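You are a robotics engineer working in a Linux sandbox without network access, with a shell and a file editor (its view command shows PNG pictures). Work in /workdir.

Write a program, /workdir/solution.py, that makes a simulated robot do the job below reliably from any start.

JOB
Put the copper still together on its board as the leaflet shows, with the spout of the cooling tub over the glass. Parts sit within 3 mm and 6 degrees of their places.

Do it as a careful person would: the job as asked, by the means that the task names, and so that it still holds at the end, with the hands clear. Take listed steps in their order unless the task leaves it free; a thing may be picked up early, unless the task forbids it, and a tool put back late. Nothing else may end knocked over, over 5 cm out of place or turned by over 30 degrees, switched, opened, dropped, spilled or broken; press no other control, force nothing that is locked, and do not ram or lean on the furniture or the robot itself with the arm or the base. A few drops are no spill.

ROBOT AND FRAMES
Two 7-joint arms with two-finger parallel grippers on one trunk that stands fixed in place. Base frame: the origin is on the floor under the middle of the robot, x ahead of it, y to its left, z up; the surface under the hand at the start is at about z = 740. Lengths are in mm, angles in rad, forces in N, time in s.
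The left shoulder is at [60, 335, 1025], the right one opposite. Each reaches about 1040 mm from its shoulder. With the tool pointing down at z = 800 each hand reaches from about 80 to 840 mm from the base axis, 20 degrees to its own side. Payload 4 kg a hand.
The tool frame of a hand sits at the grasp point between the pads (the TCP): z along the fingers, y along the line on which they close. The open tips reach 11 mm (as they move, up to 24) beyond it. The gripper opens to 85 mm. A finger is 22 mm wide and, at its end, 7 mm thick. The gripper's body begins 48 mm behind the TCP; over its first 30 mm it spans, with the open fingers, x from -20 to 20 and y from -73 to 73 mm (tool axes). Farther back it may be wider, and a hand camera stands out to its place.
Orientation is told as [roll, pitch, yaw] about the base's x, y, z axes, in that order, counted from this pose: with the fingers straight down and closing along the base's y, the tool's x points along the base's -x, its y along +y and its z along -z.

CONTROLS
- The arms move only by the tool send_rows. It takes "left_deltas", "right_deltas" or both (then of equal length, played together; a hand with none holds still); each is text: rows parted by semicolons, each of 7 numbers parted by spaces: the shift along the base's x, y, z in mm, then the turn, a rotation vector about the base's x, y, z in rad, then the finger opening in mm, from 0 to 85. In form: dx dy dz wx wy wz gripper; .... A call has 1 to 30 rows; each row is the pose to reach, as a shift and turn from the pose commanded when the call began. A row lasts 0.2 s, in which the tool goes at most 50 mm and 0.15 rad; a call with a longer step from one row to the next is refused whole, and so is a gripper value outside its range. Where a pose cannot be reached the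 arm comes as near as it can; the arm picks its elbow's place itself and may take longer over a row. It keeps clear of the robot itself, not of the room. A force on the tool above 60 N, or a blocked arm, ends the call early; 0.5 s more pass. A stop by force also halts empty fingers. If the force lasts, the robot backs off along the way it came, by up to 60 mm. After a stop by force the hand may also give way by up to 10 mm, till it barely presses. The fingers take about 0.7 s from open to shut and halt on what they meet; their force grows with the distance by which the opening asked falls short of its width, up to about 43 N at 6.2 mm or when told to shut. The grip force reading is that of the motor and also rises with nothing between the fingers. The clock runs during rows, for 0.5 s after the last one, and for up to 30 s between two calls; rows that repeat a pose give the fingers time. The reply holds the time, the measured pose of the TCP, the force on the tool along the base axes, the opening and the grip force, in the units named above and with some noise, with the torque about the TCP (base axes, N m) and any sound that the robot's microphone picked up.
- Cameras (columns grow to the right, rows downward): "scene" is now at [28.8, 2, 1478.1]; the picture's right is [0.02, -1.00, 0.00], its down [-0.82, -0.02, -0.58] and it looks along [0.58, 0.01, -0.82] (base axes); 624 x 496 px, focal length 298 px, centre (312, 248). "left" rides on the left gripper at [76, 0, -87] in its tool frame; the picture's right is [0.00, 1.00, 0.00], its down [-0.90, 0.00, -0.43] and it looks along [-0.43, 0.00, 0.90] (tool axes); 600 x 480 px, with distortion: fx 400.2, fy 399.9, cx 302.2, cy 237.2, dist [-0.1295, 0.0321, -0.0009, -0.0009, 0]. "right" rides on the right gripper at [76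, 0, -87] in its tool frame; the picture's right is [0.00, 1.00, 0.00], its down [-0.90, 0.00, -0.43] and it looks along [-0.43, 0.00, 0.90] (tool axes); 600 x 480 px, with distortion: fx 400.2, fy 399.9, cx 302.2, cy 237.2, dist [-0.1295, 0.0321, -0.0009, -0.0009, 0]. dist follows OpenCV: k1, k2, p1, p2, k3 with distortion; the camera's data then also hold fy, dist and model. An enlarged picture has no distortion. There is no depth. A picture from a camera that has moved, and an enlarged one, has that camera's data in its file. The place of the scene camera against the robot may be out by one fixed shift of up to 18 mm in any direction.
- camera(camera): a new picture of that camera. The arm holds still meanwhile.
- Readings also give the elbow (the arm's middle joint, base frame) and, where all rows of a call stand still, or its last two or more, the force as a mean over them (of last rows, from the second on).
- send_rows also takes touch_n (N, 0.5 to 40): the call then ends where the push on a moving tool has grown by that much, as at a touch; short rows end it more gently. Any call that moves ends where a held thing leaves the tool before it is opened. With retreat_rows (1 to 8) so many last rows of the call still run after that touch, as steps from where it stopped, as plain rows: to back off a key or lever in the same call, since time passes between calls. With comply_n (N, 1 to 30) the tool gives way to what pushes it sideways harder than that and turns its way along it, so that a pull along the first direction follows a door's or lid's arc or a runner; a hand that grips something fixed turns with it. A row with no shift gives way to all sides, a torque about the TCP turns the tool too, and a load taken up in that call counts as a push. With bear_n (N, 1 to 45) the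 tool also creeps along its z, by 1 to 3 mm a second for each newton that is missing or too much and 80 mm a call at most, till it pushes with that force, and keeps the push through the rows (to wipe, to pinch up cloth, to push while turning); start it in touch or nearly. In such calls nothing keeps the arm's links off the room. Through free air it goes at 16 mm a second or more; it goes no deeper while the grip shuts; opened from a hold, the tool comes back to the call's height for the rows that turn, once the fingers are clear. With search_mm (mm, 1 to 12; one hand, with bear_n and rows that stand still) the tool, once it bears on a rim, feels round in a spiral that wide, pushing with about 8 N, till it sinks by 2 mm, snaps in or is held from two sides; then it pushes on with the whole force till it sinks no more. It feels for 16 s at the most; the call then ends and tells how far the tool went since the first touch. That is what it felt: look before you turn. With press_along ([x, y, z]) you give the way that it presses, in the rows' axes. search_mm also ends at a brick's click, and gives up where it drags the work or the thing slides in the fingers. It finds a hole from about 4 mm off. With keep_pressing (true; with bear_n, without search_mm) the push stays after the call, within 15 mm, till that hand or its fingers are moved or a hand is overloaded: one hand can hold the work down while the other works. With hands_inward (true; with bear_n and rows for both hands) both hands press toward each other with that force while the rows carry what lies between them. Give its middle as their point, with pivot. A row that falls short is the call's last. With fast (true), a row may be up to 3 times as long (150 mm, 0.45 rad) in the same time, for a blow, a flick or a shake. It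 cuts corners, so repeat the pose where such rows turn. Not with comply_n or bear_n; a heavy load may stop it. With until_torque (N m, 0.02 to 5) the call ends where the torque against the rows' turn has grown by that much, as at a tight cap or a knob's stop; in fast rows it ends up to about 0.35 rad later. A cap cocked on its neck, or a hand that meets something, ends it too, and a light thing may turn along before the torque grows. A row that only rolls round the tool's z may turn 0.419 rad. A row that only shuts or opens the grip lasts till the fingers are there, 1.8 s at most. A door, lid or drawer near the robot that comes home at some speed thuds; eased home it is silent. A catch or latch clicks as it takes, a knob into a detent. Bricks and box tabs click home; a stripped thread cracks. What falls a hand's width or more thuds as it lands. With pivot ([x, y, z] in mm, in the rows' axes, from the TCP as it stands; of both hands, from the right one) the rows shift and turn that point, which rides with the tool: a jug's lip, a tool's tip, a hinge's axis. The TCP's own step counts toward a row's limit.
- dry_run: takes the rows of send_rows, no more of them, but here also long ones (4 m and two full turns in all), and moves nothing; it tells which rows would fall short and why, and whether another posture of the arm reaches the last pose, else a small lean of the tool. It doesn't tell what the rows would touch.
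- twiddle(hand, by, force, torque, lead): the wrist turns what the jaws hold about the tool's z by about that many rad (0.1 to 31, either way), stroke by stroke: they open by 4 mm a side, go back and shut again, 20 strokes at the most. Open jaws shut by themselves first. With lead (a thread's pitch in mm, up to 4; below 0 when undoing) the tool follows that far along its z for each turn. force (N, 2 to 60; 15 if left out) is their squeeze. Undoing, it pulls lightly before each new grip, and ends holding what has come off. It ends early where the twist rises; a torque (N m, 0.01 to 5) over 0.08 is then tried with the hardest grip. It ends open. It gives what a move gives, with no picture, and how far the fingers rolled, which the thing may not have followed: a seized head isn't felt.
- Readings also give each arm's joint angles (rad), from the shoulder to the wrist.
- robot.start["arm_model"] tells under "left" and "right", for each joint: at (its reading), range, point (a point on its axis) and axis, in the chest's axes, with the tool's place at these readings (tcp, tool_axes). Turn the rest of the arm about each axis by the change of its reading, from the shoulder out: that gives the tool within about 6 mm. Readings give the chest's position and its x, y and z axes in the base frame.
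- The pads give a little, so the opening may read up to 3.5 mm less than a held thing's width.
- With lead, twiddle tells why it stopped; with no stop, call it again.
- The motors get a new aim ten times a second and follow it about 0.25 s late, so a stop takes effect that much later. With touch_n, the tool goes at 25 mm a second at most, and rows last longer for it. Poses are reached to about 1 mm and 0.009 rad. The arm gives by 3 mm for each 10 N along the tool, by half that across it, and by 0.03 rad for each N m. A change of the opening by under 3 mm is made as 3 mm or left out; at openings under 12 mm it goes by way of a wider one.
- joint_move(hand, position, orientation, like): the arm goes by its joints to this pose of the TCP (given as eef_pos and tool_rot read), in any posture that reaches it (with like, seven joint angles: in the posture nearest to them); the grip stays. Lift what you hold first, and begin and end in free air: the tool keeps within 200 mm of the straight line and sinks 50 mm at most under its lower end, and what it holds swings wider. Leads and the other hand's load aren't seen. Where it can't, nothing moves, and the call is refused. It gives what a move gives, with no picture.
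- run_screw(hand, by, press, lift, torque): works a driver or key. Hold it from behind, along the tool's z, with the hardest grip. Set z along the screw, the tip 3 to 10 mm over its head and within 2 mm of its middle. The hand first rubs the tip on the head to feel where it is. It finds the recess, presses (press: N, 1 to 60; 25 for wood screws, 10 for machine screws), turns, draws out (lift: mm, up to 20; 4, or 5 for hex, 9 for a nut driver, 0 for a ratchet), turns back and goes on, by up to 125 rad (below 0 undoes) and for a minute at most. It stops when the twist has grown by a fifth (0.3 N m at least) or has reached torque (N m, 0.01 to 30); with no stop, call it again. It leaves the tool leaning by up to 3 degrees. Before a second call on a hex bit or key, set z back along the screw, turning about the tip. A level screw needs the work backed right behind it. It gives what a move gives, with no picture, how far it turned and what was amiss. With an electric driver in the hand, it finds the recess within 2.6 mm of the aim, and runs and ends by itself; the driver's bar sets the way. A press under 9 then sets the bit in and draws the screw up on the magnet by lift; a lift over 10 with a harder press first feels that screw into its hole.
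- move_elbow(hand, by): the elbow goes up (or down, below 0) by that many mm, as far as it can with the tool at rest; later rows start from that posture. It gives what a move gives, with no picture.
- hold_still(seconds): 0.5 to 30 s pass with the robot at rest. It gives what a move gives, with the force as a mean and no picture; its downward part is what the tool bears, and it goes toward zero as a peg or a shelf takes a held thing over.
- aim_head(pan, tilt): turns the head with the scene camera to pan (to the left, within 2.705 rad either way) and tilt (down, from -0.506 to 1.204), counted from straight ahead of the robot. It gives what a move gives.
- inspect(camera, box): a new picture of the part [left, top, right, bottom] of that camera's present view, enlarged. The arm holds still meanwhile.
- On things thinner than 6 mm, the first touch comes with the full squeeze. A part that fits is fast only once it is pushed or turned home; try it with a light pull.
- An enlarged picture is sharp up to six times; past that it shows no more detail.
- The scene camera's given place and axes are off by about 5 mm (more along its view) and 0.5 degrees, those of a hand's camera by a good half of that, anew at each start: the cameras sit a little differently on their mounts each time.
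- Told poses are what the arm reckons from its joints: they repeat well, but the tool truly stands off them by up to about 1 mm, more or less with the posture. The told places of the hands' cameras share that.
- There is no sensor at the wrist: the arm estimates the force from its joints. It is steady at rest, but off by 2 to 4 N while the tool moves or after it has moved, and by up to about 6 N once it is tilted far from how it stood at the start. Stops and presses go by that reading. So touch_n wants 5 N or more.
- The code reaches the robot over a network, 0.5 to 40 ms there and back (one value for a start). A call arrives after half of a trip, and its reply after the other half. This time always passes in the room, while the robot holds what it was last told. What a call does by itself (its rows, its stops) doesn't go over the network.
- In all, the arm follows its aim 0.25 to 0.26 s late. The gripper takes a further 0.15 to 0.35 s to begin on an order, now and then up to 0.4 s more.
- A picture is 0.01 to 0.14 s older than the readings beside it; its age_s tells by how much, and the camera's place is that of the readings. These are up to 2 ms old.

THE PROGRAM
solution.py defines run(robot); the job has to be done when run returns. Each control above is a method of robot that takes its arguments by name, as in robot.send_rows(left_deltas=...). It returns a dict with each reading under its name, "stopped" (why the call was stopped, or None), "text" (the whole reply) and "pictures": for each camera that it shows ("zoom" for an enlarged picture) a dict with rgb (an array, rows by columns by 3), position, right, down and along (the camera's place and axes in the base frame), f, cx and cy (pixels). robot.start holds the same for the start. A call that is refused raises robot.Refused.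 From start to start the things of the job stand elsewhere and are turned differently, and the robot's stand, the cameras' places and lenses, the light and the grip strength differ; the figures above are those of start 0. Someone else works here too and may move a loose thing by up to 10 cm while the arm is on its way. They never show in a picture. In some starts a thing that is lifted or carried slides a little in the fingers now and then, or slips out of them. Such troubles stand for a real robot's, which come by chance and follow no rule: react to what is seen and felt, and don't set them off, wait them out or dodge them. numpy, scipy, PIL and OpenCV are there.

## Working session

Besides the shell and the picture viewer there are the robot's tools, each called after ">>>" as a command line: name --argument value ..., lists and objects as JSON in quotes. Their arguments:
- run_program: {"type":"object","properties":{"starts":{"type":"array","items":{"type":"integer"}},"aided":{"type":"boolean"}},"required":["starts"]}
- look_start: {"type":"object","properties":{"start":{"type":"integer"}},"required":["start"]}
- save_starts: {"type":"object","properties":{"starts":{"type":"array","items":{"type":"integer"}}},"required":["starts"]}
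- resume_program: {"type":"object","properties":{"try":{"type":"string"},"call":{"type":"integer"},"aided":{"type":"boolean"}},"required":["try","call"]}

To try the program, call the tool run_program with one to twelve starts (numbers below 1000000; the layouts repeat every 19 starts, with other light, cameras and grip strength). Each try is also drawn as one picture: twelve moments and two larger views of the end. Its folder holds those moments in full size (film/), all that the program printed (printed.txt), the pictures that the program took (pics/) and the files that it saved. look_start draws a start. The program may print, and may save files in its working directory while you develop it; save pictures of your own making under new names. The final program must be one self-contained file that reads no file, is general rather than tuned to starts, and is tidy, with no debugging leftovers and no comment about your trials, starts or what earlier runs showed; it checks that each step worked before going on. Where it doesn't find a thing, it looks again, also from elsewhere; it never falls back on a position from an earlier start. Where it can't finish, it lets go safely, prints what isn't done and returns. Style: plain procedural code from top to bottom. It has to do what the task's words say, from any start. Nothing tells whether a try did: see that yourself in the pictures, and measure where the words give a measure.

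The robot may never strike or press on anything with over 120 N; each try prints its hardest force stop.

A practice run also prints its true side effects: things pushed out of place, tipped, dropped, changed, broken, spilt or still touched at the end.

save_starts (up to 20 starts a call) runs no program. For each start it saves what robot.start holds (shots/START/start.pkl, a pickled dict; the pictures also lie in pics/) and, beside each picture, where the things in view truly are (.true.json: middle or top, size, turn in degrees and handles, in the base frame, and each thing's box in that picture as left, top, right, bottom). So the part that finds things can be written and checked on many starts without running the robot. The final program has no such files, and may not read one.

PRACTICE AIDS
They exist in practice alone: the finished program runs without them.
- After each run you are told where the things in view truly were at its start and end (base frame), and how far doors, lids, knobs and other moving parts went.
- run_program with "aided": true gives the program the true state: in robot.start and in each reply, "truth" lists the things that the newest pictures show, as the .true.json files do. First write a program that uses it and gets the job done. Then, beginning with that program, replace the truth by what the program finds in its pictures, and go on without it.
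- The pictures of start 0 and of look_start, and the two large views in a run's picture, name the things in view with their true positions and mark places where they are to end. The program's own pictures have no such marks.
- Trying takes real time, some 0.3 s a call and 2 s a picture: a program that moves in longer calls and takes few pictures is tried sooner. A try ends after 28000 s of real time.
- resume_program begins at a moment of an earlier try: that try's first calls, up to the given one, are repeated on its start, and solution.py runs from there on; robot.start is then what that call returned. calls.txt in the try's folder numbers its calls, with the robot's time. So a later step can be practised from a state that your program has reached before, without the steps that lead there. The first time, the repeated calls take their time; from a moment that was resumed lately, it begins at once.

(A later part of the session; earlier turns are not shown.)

```bash
cd /workdir && cat src/a_geometry.py | sed -n 1,240p; cat dev/mode.py; cat dev/wrap.py; cat dev/hooks.py
```

```text
"""Puts the copper still together on its board, step by step as the leaflet shows.

Every part is known as a small mesh. The meshes are matched to the colours and edges in the pictures to find
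the parts on the table, in the fingers and on the still. Lengths are in mm, angles in rad.
"""
from functools import lru_cache

import cv2
import numpy as np
from numpy.linalg import inv, norm
from scipy.optimize import least_squares
from scipy.spatial import KDTree
from scipy.spatial.transform import Rotation, Slerp

TABLE = 740.0
UP = np.array([0.0, 0.0, 1.0])
TURN = 2 * np.pi
COPPER, BRASS, WOOD, IRON, WHITE, STEEL, GLASS, GREEN = range(8)


# ---------------------------------------------------------------- poses and meshes

def frame(position=(0, 0, 0), turn=(0, 0, 0)):
    pose = np.eye(4)
    pose[:3, :3] = Rotation.from_rotvec(turn).as_matrix()
    pose[:3, 3] = position
    return pose


def spin(angle):
    return frame(turn=(0, 0, angle))


def raised(pose, by):
    return frame(by * UP) @ pose


def place(pose, points):
    return np.asarray(points) @ np.swapaxes(pose[..., :3, :3], -1, -2) + pose[..., :3, 3]


def unit(vectors):
    return vectors / (norm(vectors, axis=-1, keepdims=True) + 1e-12)


def gap(a, b):
    """The distance and the angle between two poses."""
    return norm(a[:3, 3] - b[:3, 3]), Rotation.from_matrix(a[:3, :3].T @ b[:3, :3]).magnitude()


def tilt(poses, axis=UP):
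    return np.arccos(np.clip(poses[..., :3, 2] @ axis, -1, 1))


def turned(pose, degrees):
    """The pose turned about the vertical through its origin by each of these angles."""
    return np.array([frame(pose[:3, 3]) @ spin(a) @ frame(-pose[:3, 3]) @ pose for a in np.radians(degrees)])


def between(a, b, share):
    change = inv(a) @ b
    return a @ frame(share * change[:3, 3], share * Rotation.from_matrix(change[:3, :3]).as_rotvec())


def skin(rings, stuff):
    """The surface over a stack of closed rings: quads, and edges with the two quads beside each."""
    m, n = rings.shape[:2]
    at = np.arange(m * n).reshape(m, n)
    beside = np.roll(at, -1, 1)
    quads = np.stack([at[:-1], beside[:-1], beside[1:], at[1:]], -1).reshape(-1, 4)
    face = at[:-1]
    edges = np.vstack([np.stack([at, beside], -1).reshape(-1, 2), np.stack([at[:-1], at[1:]], -1).reshape(-1, 2)])
    sides = np.vstack([np.stack([np.vstack([face[:1], face]), np.vstack([face, face[-1:]])], -1).reshape(-1, 2),
                       np.stack([face, np.roll(face, 1, 1)], -1).reshape(-1, 2)])
    points = rings.reshape(-1, 3)
    corner = points[quads]
    normals = unit(np.cross(corner[:, 2] - corner[:, 0], corner[:, 3] - corner[:, 1]))
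    sharp = (np.sum(normals[sides[:, 0]] * normals[sides[:, 1]], 1) < 0.8) | (sides[:, 0] == sides[:, 1])
    return dict(points=points, quads=quads, normals=normals, edges=edges, sides=sides, sharp=sharp,
                stuff=np.full(len(quads), stuff))


def lathe(profile, stuff, at=(0, 0, 0)):
    r, z = np.array(profile, float).T
    a = np.linspace(0, TURN, 48 if r.max() > 13 else 24, endpoint=False)
    return skin(np.stack([np.outer(r, np.cos(a)), np.outer(r, np.sin(a)), np.outer(z, a * 0 + 1)], -1) + at, stuff)


def tube(path, radius, stuff, side=(0, 1, 0)):
    path = np.array(path, float)
    ahead = unit(np.gradient(path, axis=0))
    u = unit(np.cross(side, ahead))
    a = np.linspace(0, TURN, 16, endpoint=False)[:, None]
    return skin(path[:, None] + radius * (np.cos(a) * u[:, None] + np.sin(a) * np.cross(ahead, u)[:, None]), stuff)


def block(layers, stuff):
    """A body of rectangular sections, each given as (x0, x1, y0, y1, z), from the bottom up."""
    rings = np.array([[(x0, y0, z), (x1, y0, z), (x1, y1, z), (x0, y1, z)] for x0, x1, y0, y1, z in layers], float)
    lids = np.repeat(rings.mean(1, keepdims=True), 4, 1)
    return skin(np.concatenate([lids[:1], rings, lids[-1:]]), stuff)


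def box(x0, x1, y0, y1, z0, z1, stuff):
    return block([(x0, x1, y0, y1, z0), (x0, x1, y0, y1, z1)], stuff)


def bent(path, radius):
    path = np.array(path, float)
    t = np.linspace(0, 1, 7)[:, None]
    bends = [b + radius * ((1 - t) ** 2 * unit(a - b) + t ** 2 * unit(c - b))
             for a, b, c in zip(path, path[1:], path[2:])]
    return np.vstack([path[:1], *bends, path[-1:]])


def mouth(outer, inner, chamfer, top, floor):
    return [(outer, top), (inner + chamfer, top), (inner, top - chamfer), (inner, floor)]


def moved(mesh, pose):
    return dict(mesh, points=place(pose, mesh["points"]), normals=mesh["normals"] @ pose[:3, :3].T)


def join(*pieces):
    """One mesh of several, with spots strewn evenly over its surface."""
    mesh = {key: np.concatenate([piece[key] for piece in pieces]) for key in ("points", "normals", "sharp", "stuff")}
    for key, counted in (("quads", "points"), ("edges", "points"), ("sides", "quads")):
        starts = np.cumsum([0] + [len(piece[counted]) for piece in pieces])
        mesh[key] = np.concatenate([piece[key] + start for piece, start in zip(pieces, starts)])
    a, b, c, d = np.moveaxis(mesh["points"][mesh["quads"]], 1, 0)
    area = np.cumsum(norm(np.cross(c - a, d - b), axis=1) / 2)
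    chance = np.random.default_rng(0)
    k = chance.permutation(np.searchsorted(area, np.arange(0.5, area[-1], min(5.0, area[-1] / 1500))))
    u, v = chance.random((2, len(k), 1))
    mesh["spots"] = (1 - u) * ((1 - v) * a[k] + v * d[k]) + u * ((1 - v) * b[k] + v * c[k])
    mesh["spot_quads"] = k
    low, high = mesh["points"].min(0), mesh["points"].max(0)
    mesh["middle"] = (low + high) / 2
    mesh["radius"] = norm(mesh["points"] - mesh["middle"], axis=1).max()
    return mesh


def corners(mesh, pose):
    return place(pose, mesh["points"])


def lying(mesh, pose):
    """The mesh in this pose's attitude, with its middle over the origin and its lowest point at height 0."""
    return frame(-np.r_[place(pose, mesh["middle"])[:2], corners(mesh, pose)[:, 2].min()]) @ pose


def plug(x, z):
    return lathe([(0, 0), (4.6, 0), (6.1, 1.5), (6.1, 12.3), (9.25, 12.3), (9.25, 17), (0, 17)], BRASS, (x, 0, z))


def trio(x, first):
    return [(x + 52 * np.cos(a), 52 * np.sin(a), 0) for a in np.radians(first + np.array([0, 120, 240]))]


WINDING = np.array([(29.1 * np.cos(a), 29.1 * np.sin(a), 8.6 + 2.057 * a) for a in np.linspace(0, 4 * TURN, 81)]
                   + [(21.8, 12.3, 62.5), (7.7, 8.9, 67.9), (0, 0, 76)])
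# What tells how an otherwise round part is turned.
MARKS = {
    "tripod": join(*[lathe([(0, 0), (3.2, 0), (4.4, 1.2), (4.4, 50.2), (3.4, 51.2), (0, 51.2)], IRON, at)
                     for at in trio(0, 0)]),
    "tub": join(tube(bent([(44, 0, 19.4), (73, 0, 16.7), (73, 0, 6.3)], 6), 3.2, BRASS)),
    "coil": join(tube(WINDING[-6:], 4.5, COPPER, UP))}
DIAL = join(lathe([(1.45, 28), (0, 28.1)], IRON),
            *[moved(box(inner, outer, -0.33, 0.33, 28, 28.05, IRON), spin(np.radians(degrees)))
              for inner, outer, degrees in [(1.5, 8.8, 166)] + [(9.7, 12.4, tick) for tick in range(-30, 211, 24)]])
MESHES = {
    "board": join(
        box(-164.6, 164.6, -67.6, 67.6, 0, 18, WOOD),
        *[lathe([(9.9, 18)] + mouth(9.9, 5.1, 2.3, 26, 18), BRASS, at) for at in trio(-95, 90) + trio(55, 60)],
        lathe([(27.4, 18)] + mouth(27.4, 23.8, 1.6, 24, 18), BRASS, (-95, 0, 0)),
        lathe([(20.4, 18)] + mouth(20.4, 17, 1.6, 23, 18), BRASS, (133, 0, 0))),
    "burner": join(
        lathe([(0, 0), (21.5, 0), (23, 1.5), (23, 18.9), (19.5, 22.4), (7, 25.1), (7, 30), (0, 30)], BRASS),
        lathe([(3.5, 30), (3.5, 35), (2.5, 36), (0, 36)], WHITE)),
    "tripod": join(lathe([(42.1, 41.6), (49.1, 41.6)] + mouth(49.1, 42.1, 1.8, 53.5, 41.6), IRON), MARKS["tripod"]),
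    "boiler": join(
        lathe([(0, 0), (39.8, 0), (41.3, 1.5), (41.3, 7), (47.5, 7), (55.4, 20), (55.8, 38.5), (52.9, 44.4),
               (29, 66.7)] + mouth(29, 25.4, 1.6, 86, 69.5) + [(20.8, 69.5), (20.8, 65), (0, 10)], COPPER)),
    "sieve": join(
        lathe([(0, 0), (23.6, 0), (24.6, 1), (24.6, 3.6), (3, 3.6), (3, 23.7), (6.5, 23.7), (6.5, 36.6), (5.5, 37.6),
               (0, 37.6)], BRASS)),
    "head": join(
        lathe([(0, 0), (23.2, 0), (24.7, 1.5), (24.7, 10), (29.2, 10), (37.1, 21.7), (37.3, 33), (34.8, 38.7),
               (12, 57.3)] + mouth(12, 6.7, 2.1, 74, 58) + [(0, 58)], COPPER)),
    "glass": join(lathe([(0, 0), (16, 0), (20, 43.6), (18, 43.6), (14.5, 7), (0, 7)], GLASS)),
    "tub": join(
        lathe([(0, 0), (39.9, 0), (41.4, 1.5), (41.4, 7), (44.5, 7), (48, 80), (49.1, 81), (49.1, 81.6), (45, 81.6),
               (41.2, 12.2), (0, 12.2)], COPPER), MARKS["tub"]),
    "coil": join(
        lathe([(0, 0), (38.8, 0), (40.3, 1.5), (40.3, 3.8), (0, 3.8)], COPPER), tube(WINDING, 4.5, COPPER, UP),
        lathe([(5, 76), (12, 84)] + mouth(12, 6.75, 2.1, 103.8, 88) + [(0, 88)], COPPER)),
    "neck": join(
        tube(bent([(-75, 0, 50.6), (-75, 0, 82.9), (75, 0, 58.1), (75, 0, 17)], 17), 5.75, COPPER),
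        plug(-75, 33.6), plug(75, 0),
        lathe([(0, 77), (7.9, 77)] + mouth(7.9, 3.5, 2, 100.4, 86) + [(0, 86)], BRASS, (-49, 0, 0))),
    "thermometer": join(
        lathe([(0, 0), (1.5, 0), (3, 2), (3, 13), (8, 13), (15, 16), (15, 27), (14, 28)], STEEL),
        lathe([(14, 28), (0, 28)], WHITE)),
    "thermometer rest": join(
        box(-25, 25, -25, 25, 0, 4.8, WHITE), lathe([(15, 4.8)] + mouth(15, 3.7, 1, 18.2, 4.8), WHITE)),
    "pipe rest": join(
        box(-95, 95, -24, 24, 0, 6, WHITE),
        *[lathe([(14, 6)] + mouth(14, 6.6, 1.5, top, top - 12), WHITE, (x, 0, 0)) for x, top in ((-75, 54), (75, 20))]),
    "leaflet": join(block([(-210, 210, -96, -94, 0), (-210, 210, 55, 57, 265)], WHITE),
                    box(-210, 210, -93, 96, 0, 1.5, WHITE)),
    "bottle": join(
        lathe([(0, 0), (40, 0), (40, 160), (33, 190), (19, 225), (14, 255), (14, 300), (0, 300)], GREEN)),
}


def tip(width):
    """How far the fingertips reach beyond the TCP at this opening."""
    return np.sqrt(57.15 ** 2 - (width / 2 - 5.5) ** 2) - 32.6


@lru_cache(None)
def fingers(closed, opened):
    """The room that the fingers take up between two openings, in the tool's frame."""
    a, b, end, far = closed / 2, opened / 2, tip(closed), tip(opened)
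    layers = [(20, 8, 68, far - 105), (20, 8, max(b + 31, 64), far - 85), (20, a, b + 31, end - 47),
              (20, a, b + 20, end - 38), (11.5, a, b + 14, end - 37), (11.5, a, b + 7.5, end)]
    return join(block([(-x, x, near, out, z) for x, near, out, z in layers], IRON),
                block([(-x, x, -out, -near, z) for x, near, out, z in layers], IRON))


def fouls(points, width):
    """Whether any of these points, in the tool's frame, is in the way of a hand that closes to this width."""
    x, y, z = np.abs(points[..., 0]), np.abs(points[..., 1]) - width / 2, points[..., 2]
    in_finger = (z < tip(width) + 2.5) & (x < np.where(z > tip(width) - 35, 12.5, 22)) & (y > 1.5) & (y < 45)
    return (in_finger | (z < -42) & (x < 24) & (y < 60) | (z < -72)).any(-1)


HAND = join(lathe([(0, -350), (47, -350), (47, -125), (40, -120), (39, -78), (0, -78)], IRON),
            box(35, 98, -17, 17, -116, -78, IRON), box(-56, -30, -16, 16, -120, -78, IRON),
            box(35, 82, -51, 51, -176, -127, IRON), box(-21, 21, -43, 43, -80, -46, IRON))
"""practice only: aiming errors, and all views of the seated coil"""
import numpy as np
def install(W,around):
    S=W.S; st={}
    f0=S.track_still
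    def ts(v,o):
        c=f0(v,o); rng=st.setdefault('rng',np.random.default_rng(int(abs(S.things['board'][1,3]))))
        S.datum.clear(); a=rng.uniform(0,6.3); d=2.3*np.array([np.cos(a),np.sin(a),0]); W.log('OFFSET',W.r(d))
        return S.frame(d)@c
    S.track_still=ts
    e0=S.examine
    def ex(robot,name,*a):
        ok=e0(robot,name,*a)
        if ok and name=='coil' and S.in_place(name,2) and not st.get('done'):
            st['done']=1; m=S.mesh_of(name); mid=S.place(S.things[name],m['middle'])
            pts=mid+S.shifts_within(m['radius']+5,m['radius']+5,np.vstack([np.eye(3)[:2],0.5*S.UP]))
            for roll in(0,2.1,-2.1):
                v=S.look_at(robot,mid,200+m['radius'],roll,pts)
                if v: W.log('#%d COILVIEW'%W.NP[0],v['camera'])
        return ok
    S.examine=ex
import sys,time,pickle,functools,traceback
import numpy as np
from dl import *
LOG=open('log.txt','w',buffering=1); TRUTH={}; REC=[]; NP=[0]
def log(*a): print(*a,file=LOG)
def r(x,n=1): return np.round(np.asarray(x,float),n).tolist()
class Proxy:
    def __init__(s,robot):
        s.r=robot; s.start=robot.start; s.Refused=robot.Refused; s.n=0; s.see(robot.start); s.f=open('/dev/null' if SHOTS[0] else 'rec.pkl','wb'); pickle.dump(('start',{},s.slim(robot.start)),s.f)
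    def slim(s,o):
        o=dict(o); o['pictures']={k:dict(p,rgb=cv2.imencode('.png',np.asarray(p['rgb']))[1]) for k,p in (o.get('pictures') or {}).items()}; return o
    def see(s,o):
        for t in o.get('truth') or []:
            if t['name']=='iron tripod': continue
            TRUTH[KIND.get(t['name'],t['name'])]=t
        if o.get('truth'): TRUTH['last']=o['truth']
        c=[t for t in o.get('truth') or [] if t['name']=='iron tripod']
        if len(c)==2: TRUTH['tripods']=c
    def __getattr__(s,k):
        def f(**kw):
            o=getattr(s.r,k)(**kw); s.n+=1; s.see(o); pickle.dump((k,kw,s.slim(o)),s.f); s.f.flush(); NP[0]=s.n
            if k=='send_rows':
                h='left' if 'left_deltas' in kw else 'right'; rows=kw[h+'_deltas'].split(';')
                log('  #%d %s %d rows %s %s-> %s %s w%.1f F%s %s'%(s.n,h[0],len(rows),r(rows[-1].split()[:3]),{a:b for a,b in kw.items() if 'deltas' not in a} or '',o[h+'_eef_pos'],r(o[h+'_tool_rot'],2),o[h+'_gripper_width'],r(o[h+'_wrist_force'],0),o['stopped'] or ''),*[l for l in o['text'].split('\n') if 'reach' in l or 'sound' in l or 'heard' in l])
            elif k=='dry_run' and 'every row' not in o['text']: log('  #%d dry'%s.n,o['text'][:300])
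            return o
        return f
def err(name,P):
    c=[tp(t) for t in TRUTH.get('last',[]) if KIND.get(t['name'],t['name'])==name.rstrip(' 12')]
    if not c: return None
    Q=min((q for _,q in c),key=lambda q:norm(q[:2,3]-P[:2,3])); return r(P[:3,3]-Q[:3,3]),r(np.degrees(np.arctan2(*(Q[:3,:3].T@P[:3,:3])[1::-1,0])),0)
def pz(P): return r(P[:3,3]),r(Rotation.from_matrix(P[:3,:3]).as_euler('xyz',degrees=True))
import os
SHOTS=[os.environ.get('SHOTS')]
def shot(v,label,items):
    if not SHOTS[0]: return
    im=draw(v,items); cv2.putText(im,'#%d %s'%(NP[0],label),(4,16),0,0.55,(255,255,0),2)
    cv2.imwrite('%s/%04d_%s.png'%(SHOTS[0],NP[0],label.replace(' ','_')),im[...,::-1])
def hook(name,after):
    f=getattr(S,name)
    @functools.wraps(f)
    def g(*a,**k):
        out=f(*a,**k); after(out,*a,**k); return out
    setattr(S,name,g)
def main(robot,fn=None):
    t0=time.time(); p=Proxy(robot)
    import hooks; hooks.install(sys.modules[__name__])
    try: (fn or S.run)(p)
    except Exception: log(traceback.format_exc()); print(traceback.format_exc()[-150:])
    finally: log('real %.0f s'%(time.time()-t0))
import numpy as np,os,json,time,resource
from numpy.linalg import inv,norm
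def install(W):
    S=W.S; log=W.log; r=W.r; last={'views':[]}
    def N(): return '#%d'%W.NP[0]
    def sc(o,vs,m,*a,**k):
        last['s']=o
        if k.get('strict'): last.setdefault('strict',[]).append(round(float(o),2))
        if last.get('marks') is not None: last['marks'].append(o)
    W.hook('score_in',sc)
    def truth(n,P):
        c=[t for t in W.TRUTH.get('last',[]) if W.KIND.get(t['name'],t['name'])==S.kind(n)]
        if not c: return None
        p=S.corners(S.mesh_of(n),P); mid=(p.min(0)+p.max(0))/2
        t=min(c,key=lambda t:norm(mid-t['centre']))
        if abs(t['tilt'])<3: return W.err(n,P)
        return 'TILT %s/%.0f mid'%(t['tilt'],np.degrees(S.tilt(P))),r(S.place(P,S.mesh_of(n)['middle'])-t['centre'])
    def tr(o,n,v,*a,**k):
        log(N(),'track',n,v['camera'],o,'%.2f'%last['s'],W.pz(S.things[n]),truth(n,S.things[n])); W.shot(v,'track '+n,[(S.mesh_of(n),S.things[n])])
    W.hook('track',tr)
    def se(o,m,att,sp,st,v,*a,**k):
        last['q']=o[0][0] if o else 0
        if k.get('loose'):
            log(N(),'fallen',v['camera'],[(round(float(s),2),r(P[:3,3],0),round(np.degrees(S.tilt(P)))) for s,P in o[:3]],'%.0fs'%(time.process_time()-last.get('t',0)))
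            W.shot(v,'fallen',[(m,P) for s,P in o[:1]])
    W.hook('search',se)
    W.hook('resting_spots',lambda *a,**k:last.update(t=time.process_time()))
    W.hook('search_upright',lambda o,n,v,*a,**k:log(N(),'seek',n,v['camera'],o is not None,'%.2f'%last['q'],W.pz(o) if o is not None else ''))
    W.hook('calibrate',lambda o,*a:log('mounts',{k:W.pz(m) for k,m in S.mounts.items()},'board',W.pz(S.things['board'])))
    def pa(o,*a):
        log('  #%d pause'%W.NP[0],*[(S.readings[h+'_eef_pos'],S.readings[h+'_gripper_width'],S.readings[h+'_wrist_force']) for h in S.SIDES if abs(S.readings[h+'_eef_pos'][1])<690])
    W.hook('pause',pa)
    def hv(o,*a,**k):
        last['v']=o
        if last.get('ex') is not None: last['ex'].append(o)
    W.hook('hand_view',hv)
    def around(name,before,after):
        f=getattr(S,name)
        def g(*a,**k):
            st=before(*a,**k); out='EXC'
            try: out=f(*a,**k); return out
            finally: after(out,st,*a,**k)
        setattr(S,name,g)
    def ex(o,st,robot,n,*a):
        P=S.things.get(n); vs=last.pop('ex')
        log(N(),'examine',n,o,len(vs),'views',last.pop('strict',[]),*([W.pz(P),truth(n,P),'off',W.pz(inv(S.seats(n)[0])@P) if S.in_place(n,6) else ''] if P is not None else []))
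        for k,v in enumerate(vs): W.shot(v,'examine%d %s'%(k,n),[(S.mesh_of(n),P)] if P is not None else [])
    around('examine',lambda *a:last.update(ex=[],strict=[]),ex)
    def mk(o,st,n,vs):
        s=np.array(last.pop('marks'))
        if n=='thermometer': log('   dial',o,r(s,2),truth(n,S.things[n]))
        elif len(s):
            d=np.arange(len(s)); b=s.argmax(); log('   mark',n,o,'%.2f/%.2f'%(s[b],s[np.abs((d-b+len(s)/2)%len(s)-len(s)/2)>12].max()),truth(n,S.things[n]))
    around('read_mark',lambda *a:last.update(marks=[]),mk)
    def pl(o,t0,n,doubt,*a,**k):
        if o=='EXC': return
        hand,width,grip,goal,depth=o; T=S.things[n]@grip if n in S.things else S.tool(hand); G=goal@grip; a,b=S.posture(hand,T),S.posture(hand,G)
        log(N(),'PLAN',n,doubt,hand,width,'depth',depth,'tipz %.1f'%S.place(grip,(0,0,S.tip(width)))[2],'lean',r([S.tilt(T,-S.UP),S.tilt(G,-S.UP)],2),'span/bend/roll/twist',[r([a[j],b[j]],1 if j>2 else 0) for j in (2,3,4,5)],W.pz(goal) if not depth else '','%.1fs'%(time.process_time()-t0))
    around('plan',lambda *a,**k:time.process_time(),pl)
    def lih(o,st,robot,hand):
        if hand not in S.held: return
        n,P=S.held[hand]; d=P@inv(st); P=S.tool(hand)@P
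        log(N(),'inhand',n,'%.2f'%last['s'],'change',W.pz(d),truth(n,P)); W.shot(last['v'],'inhand '+n,[(S.mesh_of(n),P)])
    around('look_in_hand',lambda robot,hand:S.held[hand][1],lih)
    def ts(o,b,v,*a):
        log(N(),'still','%.2f'%last['s'],'change',W.pz(inv(b)@S.things['board']),W.err('board',S.things['board']))
        W.shot(v,'still',[(S.mesh_of(n),S.things[n]) for n in ['board']+S.built]+[(S.mesh_of(n),S.tool(h)@p) for h,(n,p) in S.held.items()])
    around('track_still',lambda *a:S.things['board'],ts)
    def rv(o,st,*a): log(N(),'review',o,r(last.pop('marks'),2))
    around('review',lambda *a:last.update(marks=[]),rv)
    W.hook('put_in',lambda o,robot,n,*a:log(N(),'PUT',n))
    W.hook('ease',lambda o,robot,h:log(N(),'EASE',h,W.pz(S.aims[h])))
    def pr(*a):
        log(N(),'PRINT',*a)
    S.print=pr
    W.hook('survey',lambda *a:log('rss',resource.getrusage(0).ru_maxrss//1000))
    def verdict(*a):
        T=W.TRUTH; out=[]
        if 'board' not in T: return
        B=W.tp(T['board'])[1]; bad=[]
        for n in S.SEATS:
            c=T.get('tripods',[]) if S.kind(n)=='tripod' else [T[n]] if n in T else []
            if not c: bad.append(n); continue
            Q=B@S.frame(S.SEATS[n][0]); t=min(c,key=lambda t:norm(W.tp(t)[1][:3,3]-Q[:3,3])); D=inv(Q)@W.tp(t)[1]
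            yaw=np.degrees(np.arctan2(D[1,0],D[0,0])); e=min([abs((yaw-a+180)%360-180) for a in S.SEATS[n][1]] or [0])
            out.append('%s %.1f/%.0f'%(n[:4],norm(D[:3,3]),max(e,t['tilt'])))
            if norm(D[:3,3])>3 or max(e,t['tilt'])>6: bad.append(n)
        msg='VERDICT %s %s rss %d t %.0f'%('BAD '+str(bad) if bad else 'ok',' '.join(out),resource.getrusage(0).ru_maxrss//1000,S.readings['time']); log(msg); print(msg[:80])
    W.hook('run',verdict)
    if os.path.exists('/workdir/dev/mode.py'):
        import mode; mode.install(W,around)
```

```bash
cd /workdir && cat dev/t54.py; echo -----; cat dev/t55.py; echo ----; ls -la dev/coil*.pkl; ls runs | tail -20; grep -c COILVIEW runs/031*/log.txt; cat dev/dl.py | head -60
```

```text
# dataset: views of the coil in the hand (second look) and in the tub
import sys,glob,os,re,ast; sys.path.insert(0,'/workdir/dev')
import replay
from dl import *
D=[]
for run in sorted(glob.glob('/workdir/runs/0[23]*')):
    b=os.path.basename(run)
    if b<'021' or not os.path.exists(run+'/rec.pkl'): continue
    rec=replay.load(b); hand=None; L=open(run+'/log.txt').read().split('\n'); M=None; put=False
    for l in L:
        if l.startswith('mounts'):
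            M={k:hand_poses(p,np.radians(e))@np.diag([-1.,1,-1,1]) for k,(p,e) in ast.literal_eval(l[7:l.index('} board')+1]).items()}
        m=re.match(r'#\d+ PLAN (.*) \d+ (left|right)',l)
        if m: hand=m.group(2)
        m=re.match(r'#(\d+) (inhand|still|examine) (coil|[\d.]+) ',l)
        if ' PUT ' in l: put='coil' in l
        if not m or M is None: continue
        if m.group(2)=='inhand': inh=True
        if m.group(2)=='still' or m.group(2)=='examine' and not put: continue
        k=int(m.group(1)); o=rec[k][2]
        if 'zoom' not in o['pictures']: continue
        q=next(x[2] for x in rec[k::-1] if hand+'_eef_pos' in x[2]); T=o.get('truth') or []
        if not any(t['name']=='copper coil' and t['tilt']<3 for t in T): continue
        D.append(dict(run=b,call=k,what=m.group(2),hand=hand,pic=o['pictures']['zoom'],mounts=M,tool=hand_poses(q[hand+'_eef_pos'],q[hand+'_tool_rot']),width=q[hand+'_gripper_width'],truth=T)); put=False
pickle.dump(D,open('/workdir/dev/coil2.pkl','wb')); print(len(D),sum(d['what']=='inhand' for d in D))
-----
import sys; sys.path.insert(0,'/workdir/dev')
from dl import *
D=pickle.load(open('/workdir/dev/coil2.pkl','rb'))
def prep(d):
    S.mounts.update(d['mounts']); w=round(d['width']); pic=dict(d['pic'],rgb=cv2.imdecode(d['pic']['rgb'],1))
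    v=make_view(pic,d['hand'],[(fingers(max(w-1,0),w+2),d['tool'])]); items=[tp(t) for t in d['truth'] if t['tilt']<3]
    P=[p for k,p in items if k=='coil'][0]; oth=[(MESHES[k],p) for k,p in items if k in('tub',)]
    Q=home_in(MESHES['coil'],[P],shifts_within(2.4),[v],oth,(2,2,1,0.01,0.01,0.0001))
    return v,Q,oth
if __name__=='__main__':
    ims=[]
    for d in [d for d in D if d['run']>='030'][:12]:
        v,Q,oth=prep(d); im=np.ascontiguousarray((255*(np.asarray(v['picture']['rgb'])/255)**0.7).astype(np.uint8))
        pts=outline(MARKS['coil'],Q,v,[(MESHES['coil'],Q)]+oth,count=40)[0]
        for p in pixels(v,place(inv(eye(v))@Q,pts)): cv2.circle(im,(int(p[0]),int(p[1])),2,(0,255,255),-1)
        cv2.putText(im,'%s %d %s'%(d['run'][9:],d['call'],d['what']),(5,25),0,0.9,(255,255,0),2); ims.append(cv2.resize(im,(400,320),interpolation=cv2.INTER_AREA))
    cv2.imwrite('/workdir/pics/coil2.png',np.vstack([np.hstack(ims[i:i+3]) for i in range(0,12,3)])[...,::-1])
----
-rw-r--r-- 1 agent agent 19989696 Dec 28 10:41 dev/coil.pkl
-rw-r--r-- 1 agent agent 41419780 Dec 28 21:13 dev/coil2.pkl
029_start100
029_start95
029_start96
029_start97
029_start98
029_start99
030_start101
030_start102
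030_start103
030_start104
030_start105
030_start106
030_start88
030_start96
031_start107
031_start108
031_start109
031_start110
031_start111
031_start112
runs/031_start107/log.txt:0
runs/031_start108/log.txt:3
runs/031_start109/log.txt:3
runs/031_start110/log.txt:3
runs/031_start111/log.txt:3
runs/031_start112/log.txt:3
import sys,pickle,glob,json; sys.path.insert(0,'/workdir/dev')
import still as S
from still import *
from rect import mont
np.set_printoptions(precision=2,suppress=True,linewidth=200)
KIND={'still board':'board','spirit burner':'burner','iron tripod':'tripod','copper boiler':'boiler','brass sieve':'sieve','onion head':'head','tasting glass':'glass','cooling tub':'tub','copper coil':'coil','swan neck':'neck','dial thermometer':'thermometer','cider bottle':'bottle'}
def tp(t):
    k=KIND.get(t['name'],t['name']); P=frame([*t['centre'][:2],t['foot_top_z'][0]],[0,0,np.radians(t['yaw'])])
    return k,P@frame([{'tub':-13.5,'tripod':-3.6}.get(k,0),0,0])
def draw(v,items,gamma=0.75):
    rgb=np.asarray(v['picture']['rgb']); sc=rgb.shape[1]/v['size'][0]
    im=np.ascontiguousarray((255*(rgb/255)**gamma).astype(np.uint8))
    for n,(m,P) in enumerate(items):
        pts=outline(m,P,v,[x for j,x in enumerate(items) if j!=n],count=600)[0]
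        for p in (pixels(v,place(inv(eye(v))@P,pts))+0.5)*sc-0.5: cv2.circle(im,(int(p[0]*16),int(p[1]*16)),11,(0,255,255),-1,cv2.LINE_AA,4)
    return im
SURV=sorted(glob.glob('/workdir/runs/011_*/views.pkl')+glob.glob('/workdir/runs/012_*/views.pkl'))
def stitch(pics,f=900.):
    c=pics[0]; H,W=c['rgb'].shape[:2]
    lo=np.array([-min(c['cx']/c['f'],1.2),-0.68]); hi=np.array([min(c['cx']/c['f'],1.2),0.5]); size=((hi-lo)*f).astype(int); cx,cy=-lo*f
    out=np.zeros((size[1],size[0],3),np.uint8)
    for p in pics:
        s=f/p['f']; M=np.array([[s,0,cx-0.5-s*(p['cx']-0.5)],[0,s,cy-0.5-s*(p['cy']-0.5)]])
        cv2.warpAffine(np.ascontiguousarray(p['rgb']),M,tuple(map(int,size)),out,cv2.INTER_CUBIC,cv2.BORDER_TRANSPARENT)
    return dict(c,rgb=out,f=f,cx=cx,cy=cy)
```

```bash
cd /workdir && cat src/b_vision.py
```

```text
# ---------------------------------------------------------------- matching meshes to pictures

mounts = {name: np.eye(4) for name in ("scene", "left", "right")}
greys = {}
table = {}


def told_pose(picture):
    pose = frame(picture["position"])
    pose[:3, :3] = Rotation.from_matrix(np.c_[picture["right"], picture["down"], picture["along"]]).as_matrix()
    return pose


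def slopes(smooth):
    """The products xx, xy and yy of the picture's slopes, summed over its brightness and its colours."""
    tensor = np.zeros_like(smooth)
    for mix in ((1 / 3, 1 / 3, 1 / 3), (1.2, -1.2, 0), (0.4, 0.4, -0.8)):
        tone = cv2.transform(np.log(smooth + 25), np.float32([mix]))
        gx, gy = cv2.Sobel(tone, -1, 1, 0, scale=1 / 8), cv2.Sobel(tone, -1, 0, 1, scale=1 / 8)
        for k, (a, b) in enumerate(((gx, gx), (gx, gy), (gy, gy))):
            tensor[..., k] += a * b
    return tensor


def make_view(picture, camera, blockers=(), scale=1.0):
    """What the matching needs of an undistorted picture; blockers are (mesh, pose) that may hide things in it."""
    rgb = np.asarray(picture["rgb"], np.float32)
    if scale < 1:
        rgb = cv2.resize(rgb, None, fx=scale, fy=scale, interpolation=cv2.INTER_AREA)
    rgb = cv2.GaussianBlur(rgb, (0, 0), 0.9)
    tensor = slopes(rgb)
    return dict(camera=camera, told=told_pose(picture), f=picture["f"] * scale, size=np.array(rgb.shape[1::-1]),
                centre=np.array([picture["cx"], picture["cy"]]) * scale - 0.5, level=np.log(rgb + 6),
                tensor=tensor, grain=float(np.sqrt(np.median(tensor[..., 0] + tensor[..., 2]))),
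                blockers=list(blockers), picture=picture)


def eye(view):
    return view["told"] @ mounts[view["camera"]]


def pixels(view, local):
    return view["centre"] + view["f"] * local[..., :2] / np.maximum(local[..., 2:], 1.0)


def within(view, at, border=3):
    inside = (at > border) & (at < view["size"] - 1 - border)
    return inside[..., 0] & inside[..., 1]


def sample(image, at):
    return cv2.remap(image, np.float32(at), None, cv2.INTER_LINEAR)


def facing(mesh, pose):
    """Which quads face a camera, the mesh's pose being given in that camera's frame."""
    return np.sum(mesh["normals"] * (inv(pose)[:3, 3] - mesh["points"][mesh["quads"][:, 0]]), 1) > 0


def hidden(local, solids):
    """Which of these points, in a camera's frame, lie behind one of the (mesh, pose in that frame)."""
    ray = local[:, :2] / local[:, 2:]
    out = np.zeros(len(local), bool)
    for mesh, pose in solids:
        middle = place(pose, mesh["middle"])
        if norm(np.cross(unit(local), middle), axis=1).min() > mesh["radius"]:
            continue
        corner = place(pose, mesh["points"])[mesh["quads"]]
        flat = corner[..., :2] / np.maximum(corner[..., 2:], 1.0)
        low, high = flat.min(1), flat.max(1)
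        keep = np.flatnonzero(facing(mesh, pose) & (corner[..., 2].min(1) > 5)
                              & (high > ray.min(0)).all(1) & (low < ray.max(0)).all(1))
        low, high = low[keep], high[keep]
        i, k = np.nonzero((ray[:, :1] > low[:, 0]) & (ray[:, :1] < high[:, 0])
                          & (ray[:, 1:] > low[:, 1]) & (ray[:, 1:] < high[:, 1]))
        k = keep[k]
        a = flat[k] - ray[i, None]
        b = np.roll(a, -1, 1)
        inside = (a[..., 0] * b[..., 1] - a[..., 1] * b[..., 0] < 1e-12).all(1)
        normal = mesh["normals"][k] @ pose[:3, :3].T
        share = np.sum(normal * corner[k, 0], 1) / np.minimum(np.sum(normal * local[i], 1), -1e-9)
        out[i[inside & ((1 - share) * local[i, 2] > 1.0)]] = True
    return out


def shown(points, mesh, pose, view, others, framed):
    """Which of these points of the mesh the view shows; unless framed, they may lie beyond its border."""
    to_eye = inv(eye(view))
    local = place(to_eye @ pose, points)
    keep = (local[:, 2] > 20) & (within(view, pixels(view, local)) | (not framed))
    if keep.any():
        solids = [(mesh, pose), *others, *view["blockers"]] if framed else [(mesh, pose)]
        keep[keep] = ~hidden(local[keep], [(m, to_eye @ p) for m, p in solids])
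    return keep


def outline(mesh, pose, view, others=(), count=500, framed=True):
    """Points on the edges of the mesh that this view shows, with their tangents, in the mesh's frame."""
    local = inv(eye(view)) @ pose
    front = facing(mesh, local)[mesh["sides"]]
    ends = mesh["points"][mesh["edges"][(front[:, 0] != front[:, 1]) | (mesh["sharp"] & front.any(1))]]
    flat = pixels(view, place(local, ends))
    length = np.clip(norm(flat[:, 1] - flat[:, 0], axis=1), 1e-6, 900)
    if framed:
        length *= (flat.max(1) > 0).all(1) & (flat.min(1) < view["size"]).all(1)
    total = np.cumsum(length)
    marks = np.arange(0.5, total[-1], max(2.0, total[-1] / count))
    k = np.searchsorted(total, marks)
    points = ends[k, 0] + ((total[k] - marks) / length[k])[:, None] * (ends[k, 1] - ends[k, 0])
    keep = shown(points, mesh, pose, view, others, framed)
    return points[keep], unit(ends[k, 1] - ends[k, 0])[keep]


def surface(mesh, pose, view, others=(), count=400, framed=True):
    """Spots of the mesh that this view shows, evenly spread in the picture, and what they are made of."""
    spots, quads = mesh["spots"][:3 * count], mesh["spot_quads"][:3 * count]
    frontal = np.sum(mesh["normals"][quads] * unit((inv(pose) @ eye(view))[:3, 3] - spots), 1)
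    keep = frontal > np.linspace(0.05, 1, len(spots))
    keep[keep] = shown(spots[keep], mesh, pose, view, others, framed)
    return spots[keep], mesh["stuff"][quads[keep]]


def across(view, local, points, tangents):
    """The pixels of outline points and the unit normals of the outline there."""
    at = pixels(view, place(local, points))
    along = unit(pixels(view, place(local, points + 0.1 * tangents)) - at)
    return at, np.stack([-along[:, 1], along[:, 0]], 1)


def strength(view, at, normal):
    """The slope of the picture along these normals, and from 0 to 1 how clear an edge that is."""
    xx, xy, yy = np.moveaxis(sample(view["tensor"], at), -1, 0)
    nx, ny = np.moveaxis(normal.astype(np.float32), -1, 0)
    square = nx * nx * xx + 2 * nx * ny * xy + ny * ny * yy
    slope = np.sqrt(np.maximum(square - 3 * (xx + yy - square), 0))
    return slope, slope ** 2 / (slope ** 2 + (2.0 * view["grain"] + 1e-4) ** 2) * (0.6 + 0.4 * slope / (slope + 0.04))


def edges_near(view, at, normal, span):
    """For each outline point the offsets of the four best edges along its normal, and their weights."""
    steps = np.arange(-span - 1, span + 2.0)
    slope, clear = strength(view, at[:, None] + steps[:, None] * normal[:, None], normal[:, None])
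    before, here, after = slope[:, :-2], slope[:, 1:-1], slope[:, 2:]
    weight = clear[:, 1:-1] * ((here > before) & (here >= after))
    offset = steps[1:-1] + 0.5 * (after - before) / np.maximum(2 * here - before - after, 1e-9)
    best = np.argsort(-weight, 1)[:, :4]
    weight = np.take_along_axis(weight, best, 1)
    return np.take_along_axis(offset, best, 1) * (weight > 0), weight


def fit(mesh, pose, views, slack, others=(), spans=(8, 4, 3), about=None):
    """Draws the pose onto the edges in the views, held back by the six slacks along and about a frame's axes."""
    about = pose if about is None else about
    offset, stiffness, change = inv(about) @ pose, (np.array(slack) + 1e-6) ** -2, np.zeros(6)
    for span in spans:
        rows, offsets, weights = [], [], []
        for view in views:
            points, tangents = outline(mesh, pose, view, others)
            if len(points) < 8:
                continue
            to_eye = inv(eye(view)) @ pose
            at, normal = across(view, to_eye, points, tangents)
            local = place(to_eye, points)
            pull = np.c_[normal, -np.sum(normal * local[:, :2], 1) / local[:, 2]] * view["f"] / local[:, 2:]
            pull = pull @ (to_eye @ inv(offset))[:3, :3]
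            rows.append(np.c_[pull, np.cross(place(offset, points), pull)])
            found, weight = edges_near(view, at, normal, span)
            offsets.append(found)
            weights.append(weight)
        if not rows:
            break
        rows, offsets, weights = np.vstack(rows), np.vstack(offsets), np.vstack(weights)
        step = np.zeros(6)
        for width in np.geomspace(span / 2, max(0.8, span / 5), 8):
            miss = offsets - (rows @ step)[:, None]
            trust = weights * np.exp(-0.5 * (miss / width) ** 2)
            trust /= (trust.sum(1, keepdims=True) + 0.15) * (3 * width) ** 2
            step += np.linalg.solve(rows.T @ (rows * trust.sum(1, keepdims=True)) + np.diag(stiffness),
                                    rows.T @ (trust * miss).sum(1) - (change + step) * stiffness)
        change += step
        pose = about @ frame(change[:3], change[3:]) @ offset
    return pose


def grid(low, high, step):
    return np.stack(np.meshgrid(np.arange(low[0], high[0], step), np.arange(low[1], high[1], step), [TABLE],
                                indexing="ij"), -1)[:, :, 0]


def on_table(spots, border=0):
    return (np.abs(place(inv(table["pose"]), spots)[..., :2]) < table["half"] - border).all(-1)


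def table_spots(step):
    spots = grid((50, -1000), (1200, 1000), step)
    return spots[on_table(spots)]


def learn_table(view):
    """The rectangle of the table top, from where the view shows its grey."""
    spots = grid((50, -1000), (1200, 1000), 4)
    at = pixels(view, place(inv(eye(view)), spots))
    red, light, blue = np.moveaxis(sample(view["level"], at) - greys[view["camera"]], -1, 0)
    bare = within(view, at) & (np.hypot(red - light, light - blue) < 0.11) & (light > -0.4) & (light < 0.3)
    bare = cv2.morphologyEx(bare.astype(np.uint8), cv2.MORPH_OPEN, np.ones((7, 7), np.uint8))
    labels = cv2.connectedComponents(cv2.dilate(bare, np.ones((5, 5), np.uint8)))[1] * bare
    top = labels == 1 + np.argmax(np.bincount(labels.ravel(), minlength=2)[1:])
    middle, size, angle = cv2.minAreaRect(spots[top, :2].astype(np.float32))
    table.update(pose=frame((*middle, TABLE), (0, 0, np.radians(angle))), half=np.array(size) / 2)


def learn_grey(views):
    """The colour that the table has in this camera: the commonest one where the table should be."""
    levels = []
    for view in views:
        at = pixels(view, place(inv(eye(view)), grid((280, -480), (800, 480), 8)))
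        levels.append(sample(view["level"], at)[within(view, at)])
    levels = np.vstack(levels)
    levels = levels[levels[:, 0] - levels[:, 2] <= np.percentile(levels[:, 0] - levels[:, 2], 25) + 0.2]
    greys[views[0]["camera"]] = np.median(levels, 0)


def ramp(values, low, high):
    return np.clip((values - low) / (high - low), 0, 1)


def suits(level):
    """For each stuff and each pixel, from 0 to 255, how well these colours, taken against the table's, suit it."""
    red, light, blue = np.moveaxis(level, -1, 0)
    warm, yellow = red - light, light - blue
    hue, vivid = np.degrees(np.arctan2(yellow, warm)), np.hypot(warm, yellow)
    dull, metal = 255 * ramp(vivid, 0.3, 0.18), 255 * ramp(vivid, 0.12, 0.25)
    green = cv2.GaussianBlur(yellow - 1.2 * warm, (0, 0), 1.5)
    return np.uint8([
        metal * ramp(hue, 15, 25) * ramp(hue, 56, 48),
        metal * ramp(hue, 57, 64) * ramp(hue, 98, 88),
        metal * ramp(hue, 45, 50) * ramp(hue, 70, 62),
        dull * ramp(light, -0.3, -0.5),
        dull * ramp(light, 0.1, 0.3),
        dull * ramp(light, -0.9, -0.6),
        dull * ramp(green, 0.015, 0.045) * ramp(light, 0.55, 0.4) * ramp(light, -0.6, -0.4),
        255 * ramp(light, -0.3, -0.6) * ramp(green, 0.12, 0.25) * ramp(warm, 0.1, 0)])


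def tints(view):
    if "tints" not in view:
        view["tints"] = np.hstack([suits(band - greys[view["camera"]]) for band in np.array_split(view["level"], 4)])
    return view["tints"]


def unexplained(view, others):
    """The tints without those that the known things account for."""
    layers = tints(view).copy()
    for mesh, pose in others:
        local = inv(eye(view)) @ pose
        corner = place(local, mesh["points"])[mesh["quads"]]
        keep = facing(mesh, local) & (corner[..., 2].min(1) > 20)
        for quad, stuff in zip(np.round(pixels(view, corner[keep])).astype(np.int32), mesh["stuff"][keep]):
            cv2.fillConvexPoly(layers[stuff], quad, 0)
    return layers


def tint_at(layers, at, stuff):
    _, height, width = layers.shape
    x, y = (at[..., 0] + 0.5).astype(np.int32), (at[..., 1] + 0.5).astype(np.int32)
    inside = (x >= 0) & (x < width) & (y >= 0) & (y < height)
    return layers.take(((stuff * height + y) * width + x) * inside) * inside / np.float32(255)


def shifted_pixels(view, pose, points, shifts):
    """The pixels of the points (rows) under each shift (columns) of their pose."""
    to_eye = inv(eye(view))
    x, y, z = np.float32(place(to_eye @ pose, points).T)[:, :, None] + np.float32(to_eye[:3, :3] @ shifts.T)[:, None]
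    scale = float(view["f"]) / np.maximum(z, 1)
    return cv2.merge([x * scale + float(view["centre"][0]), y * scale + float(view["centre"][1])])


def edge_scores(mesh, pose, view, shifts, others=(), framed=True):
    """How well the mesh's edges lie on the picture's, for each shift of the pose."""
    points, tangents = outline(mesh, pose, view, others, 200, framed)
    if len(points) < 12:
        return np.zeros(len(shifts))
    normal = across(view, inv(eye(view)) @ pose, points, tangents)[1][:, None]
    return np.concatenate([strength(view, shifted_pixels(view, pose, points, some), normal)[1].mean(0)
                           for some in np.array_split(shifts, len(shifts) // 2000 + 1)])


def near_outlines(view, at, solids, near):
    """Which of these pixels lie close to the outline of one of the (mesh, pose)."""
    lines = [np.full((1, 2), -99.0)]
    for k, (mesh, pose) in enumerate(solids):
        points = outline(mesh, pose, view, solids[:k] + solids[k + 1:], 1500)[0]
        lines.append(pixels(view, place(inv(eye(view)) @ pose, points)))
    return KDTree(np.vstack(lines)).query(at, distance_upper_bound=near)[0] < near


def score_in(views, mesh, pose, others, per_mm=2.5, strict=False):
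    """From 0 to 1, how well the edges in the views bear out the mesh at this pose.

    A strict score leaves out the edges that the other things would make there anyway.
    """
    total, count = 0.0, 30 if strict else 10
    for view in views:
        view = rescaled(view, place(pose, mesh["middle"]), per_mm)
        points, tangents = outline(mesh, pose, view, others)
        if len(points) >= 8:
            at, normal = across(view, inv(eye(view)) @ pose, points, tangents)
            offsets, weights = edges_near(view, at, normal, 3)
            hits = (weights * np.exp(-0.5 * (offsets / 1.2) ** 2)).max(1)
            hits = hits[~near_outlines(view, at, others, 4)] if strict else hits
            total, count = total + hits.sum(), count + len(hits)
    return total / count


def colour_in(view, mesh, pose, others):
    """How well the colours bear out the mesh at this pose, and the share of it that the view shows."""
    spots, stuff = surface(mesh, pose, view, others)
    if len(spots) < 5:
        return 0.0, 0.0
    colour = tint_at(tints(view), pixels(view, place(inv(eye(view)) @ pose, spots)), stuff).mean()
    return colour, len(spots) / len(surface(mesh, pose, view, framed=False)[0])


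def rescaled(view, middle, per_mm):
    """The view at no more than so many pixels per mm at that point."""
    now = view["f"] / max(place(inv(eye(view)), middle)[2], 60)
    scale = 2 ** (np.round(2 * np.log2(per_mm / now)) / 2)
    if scale >= 1:
        return view
    if scale not in view:
        view[scale] = make_view(view["picture"], view["camera"], view["blockers"], scale)
    return view[scale]


def shifts_within(reach, step=1.2, axes=np.eye(3)[:2]):
    marks = np.arange(-np.ceil(reach / step), np.ceil(reach / step) + 1) * step
    return np.stack(np.meshgrid(*[marks] * len(axes)), -1).reshape(-1, len(axes)) @ axes


def home_in(mesh, guesses, shifts, views, others, slack, about=None, per_mm=1.2):
    """The pose that suits the views best, starting from the best of the guesses under any of the shifts."""
    middle = place(guesses[0], mesh["middle"])
    coarse, fine = ([rescaled(view, middle, scale) for view in views] for scale in (per_mm, 4.0))
    scores = np.array([sum(edge_scores(mesh, guess, view, shifts, others) for view in coarse) for guess in guesses])
    scores = (scores + 1e-6) * (1 - 0.1 * norm(shifts, axis=1) / (norm(shifts, axis=1).max() + 1))
    k, j = np.unravel_index(np.argmax(scores), scores.shape)
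    pose = frame(shifts[j]) @ guesses[k]
    for scaled, spans in ((coarse, (4, 3)), (fine, (5, 3, 3))):
        pose = fit(mesh, pose, scaled, slack, others, spans,
                   frame(place(pose, mesh["middle"])) if about is None else about)
    return pose


def search(mesh, attitudes, spots, step, view, others, loose=False, strict=False):
    """The likeliest (score, pose) of the mesh in these attitudes at these spots, a step apart, the best first.

    A loose search lets the height and the tilt follow the picture as well; a strict one discounts known edges.
    """
    spots = spots[within(view, pixels(view, place(inv(eye(view)), spots + mesh["middle"][2] * UP)))]
    if not len(spots):
        return []
    coarse = rescaled(view, spots.mean(0), 1.7 / step)
    layers = unexplained(coarse, others)
    if strict:
        known = near_outlines(coarse, np.indices(coarse["size"]).T, others, 2.5)
        coarse = dict(coarse, tensor=coarse["tensor"] * ~known[..., None])
    way = eye(view)[:3, 3] - spots.mean(0)
    width = int(2 * mesh["radius"] * coarse["f"] / norm(way)) + 3
    at = pixels(coarse, place(inv(eye(view)), spots + mesh["middle"][2] * UP))
    busy = np.uint8(255) * (coarse["tensor"][..., 0] + coarse["tensor"][..., 2] > (3 * coarse["grain"]) ** 2)
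    shares = np.array([cv2.blur(layer, (width, width)) for layer in (*layers, busy)])
    plenty = [(tint_at(shares, at, stuff) > 0.03) & (tint_at(shares, at, 8) > 2 / width) for stuff in range(8)]
    found = []
    for attitude in attitudes:
        frontal = mesh["normals"][mesh["spot_quads"][:600]] @ attitude[:3, :3].T @ unit(way)
        chosen = np.flatnonzero(frontal > np.linspace(0.1, 1, 600))[:80]
        stuff = mesh["stuff"][mesh["spot_quads"][chosen]]
        left = spots[plenty[np.bincount(stuff).argmax()]]
        total = np.zeros(len(left))
        for first, last, least in ((0, 4, 0.2), (4, 16, 0.35), (16, 80, 0.45)):
            if len(left) and first < len(chosen):
                at = shifted_pixels(coarse, attitude, mesh["spots"][chosen[first:last]], left)
                total = total + tint_at(layers, at, stuff[first:last, None]).sum(0)
                keep = total > least * len(chosen[:last])
                left, total = left[keep], total[keep]
        cells = np.floor(left[:, :2] / (0.25 * norm(way))) @ [1, 1000]
        for number in np.unique(cells):
            near, colour = left[cells == number], total[cells == number] / len(chosen)
            middle = near[np.argmax(colour)]
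            scores = colour * edge_scores(mesh, frame(middle) @ attitude, coarse, near - middle, framed=False)
            found.append((scores.max(), frame(near[np.argmax(scores)]) @ attitude))
    tried, fitted = [], []
    for _, pose in sorted(found, key=lambda item: -item[0]):
        if len(tried) < 6 + 10 * loose and not any(np.less(gap(pose, other), (4 * step, 0.3)).all() for other in tried):
            tried.append(pose)
            level = frame(place(pose, mesh["middle"]))
            slack = np.array([step, step, 4 * loose, 0.06 * loose, 0.06 * loose, 0.05])
            pose = fit(mesh, pose, [coarse], 2 * slack, others, (4, 3), level)
            fine = rescaled(view, level[:3, 3], 3.4 / step)
            pose = fit(mesh, pose, [fine], slack, others, (4, 3), level)
            colour, share = colour_in(fine, mesh, pose, others)
            edges = score_in([view], mesh, pose, others, 3.4 / step, strict)
            fitted.append((edges * colour * min(1.0, 1.5 * share), pose))
    return sorted(fitted, key=lambda item: -item[0])
```

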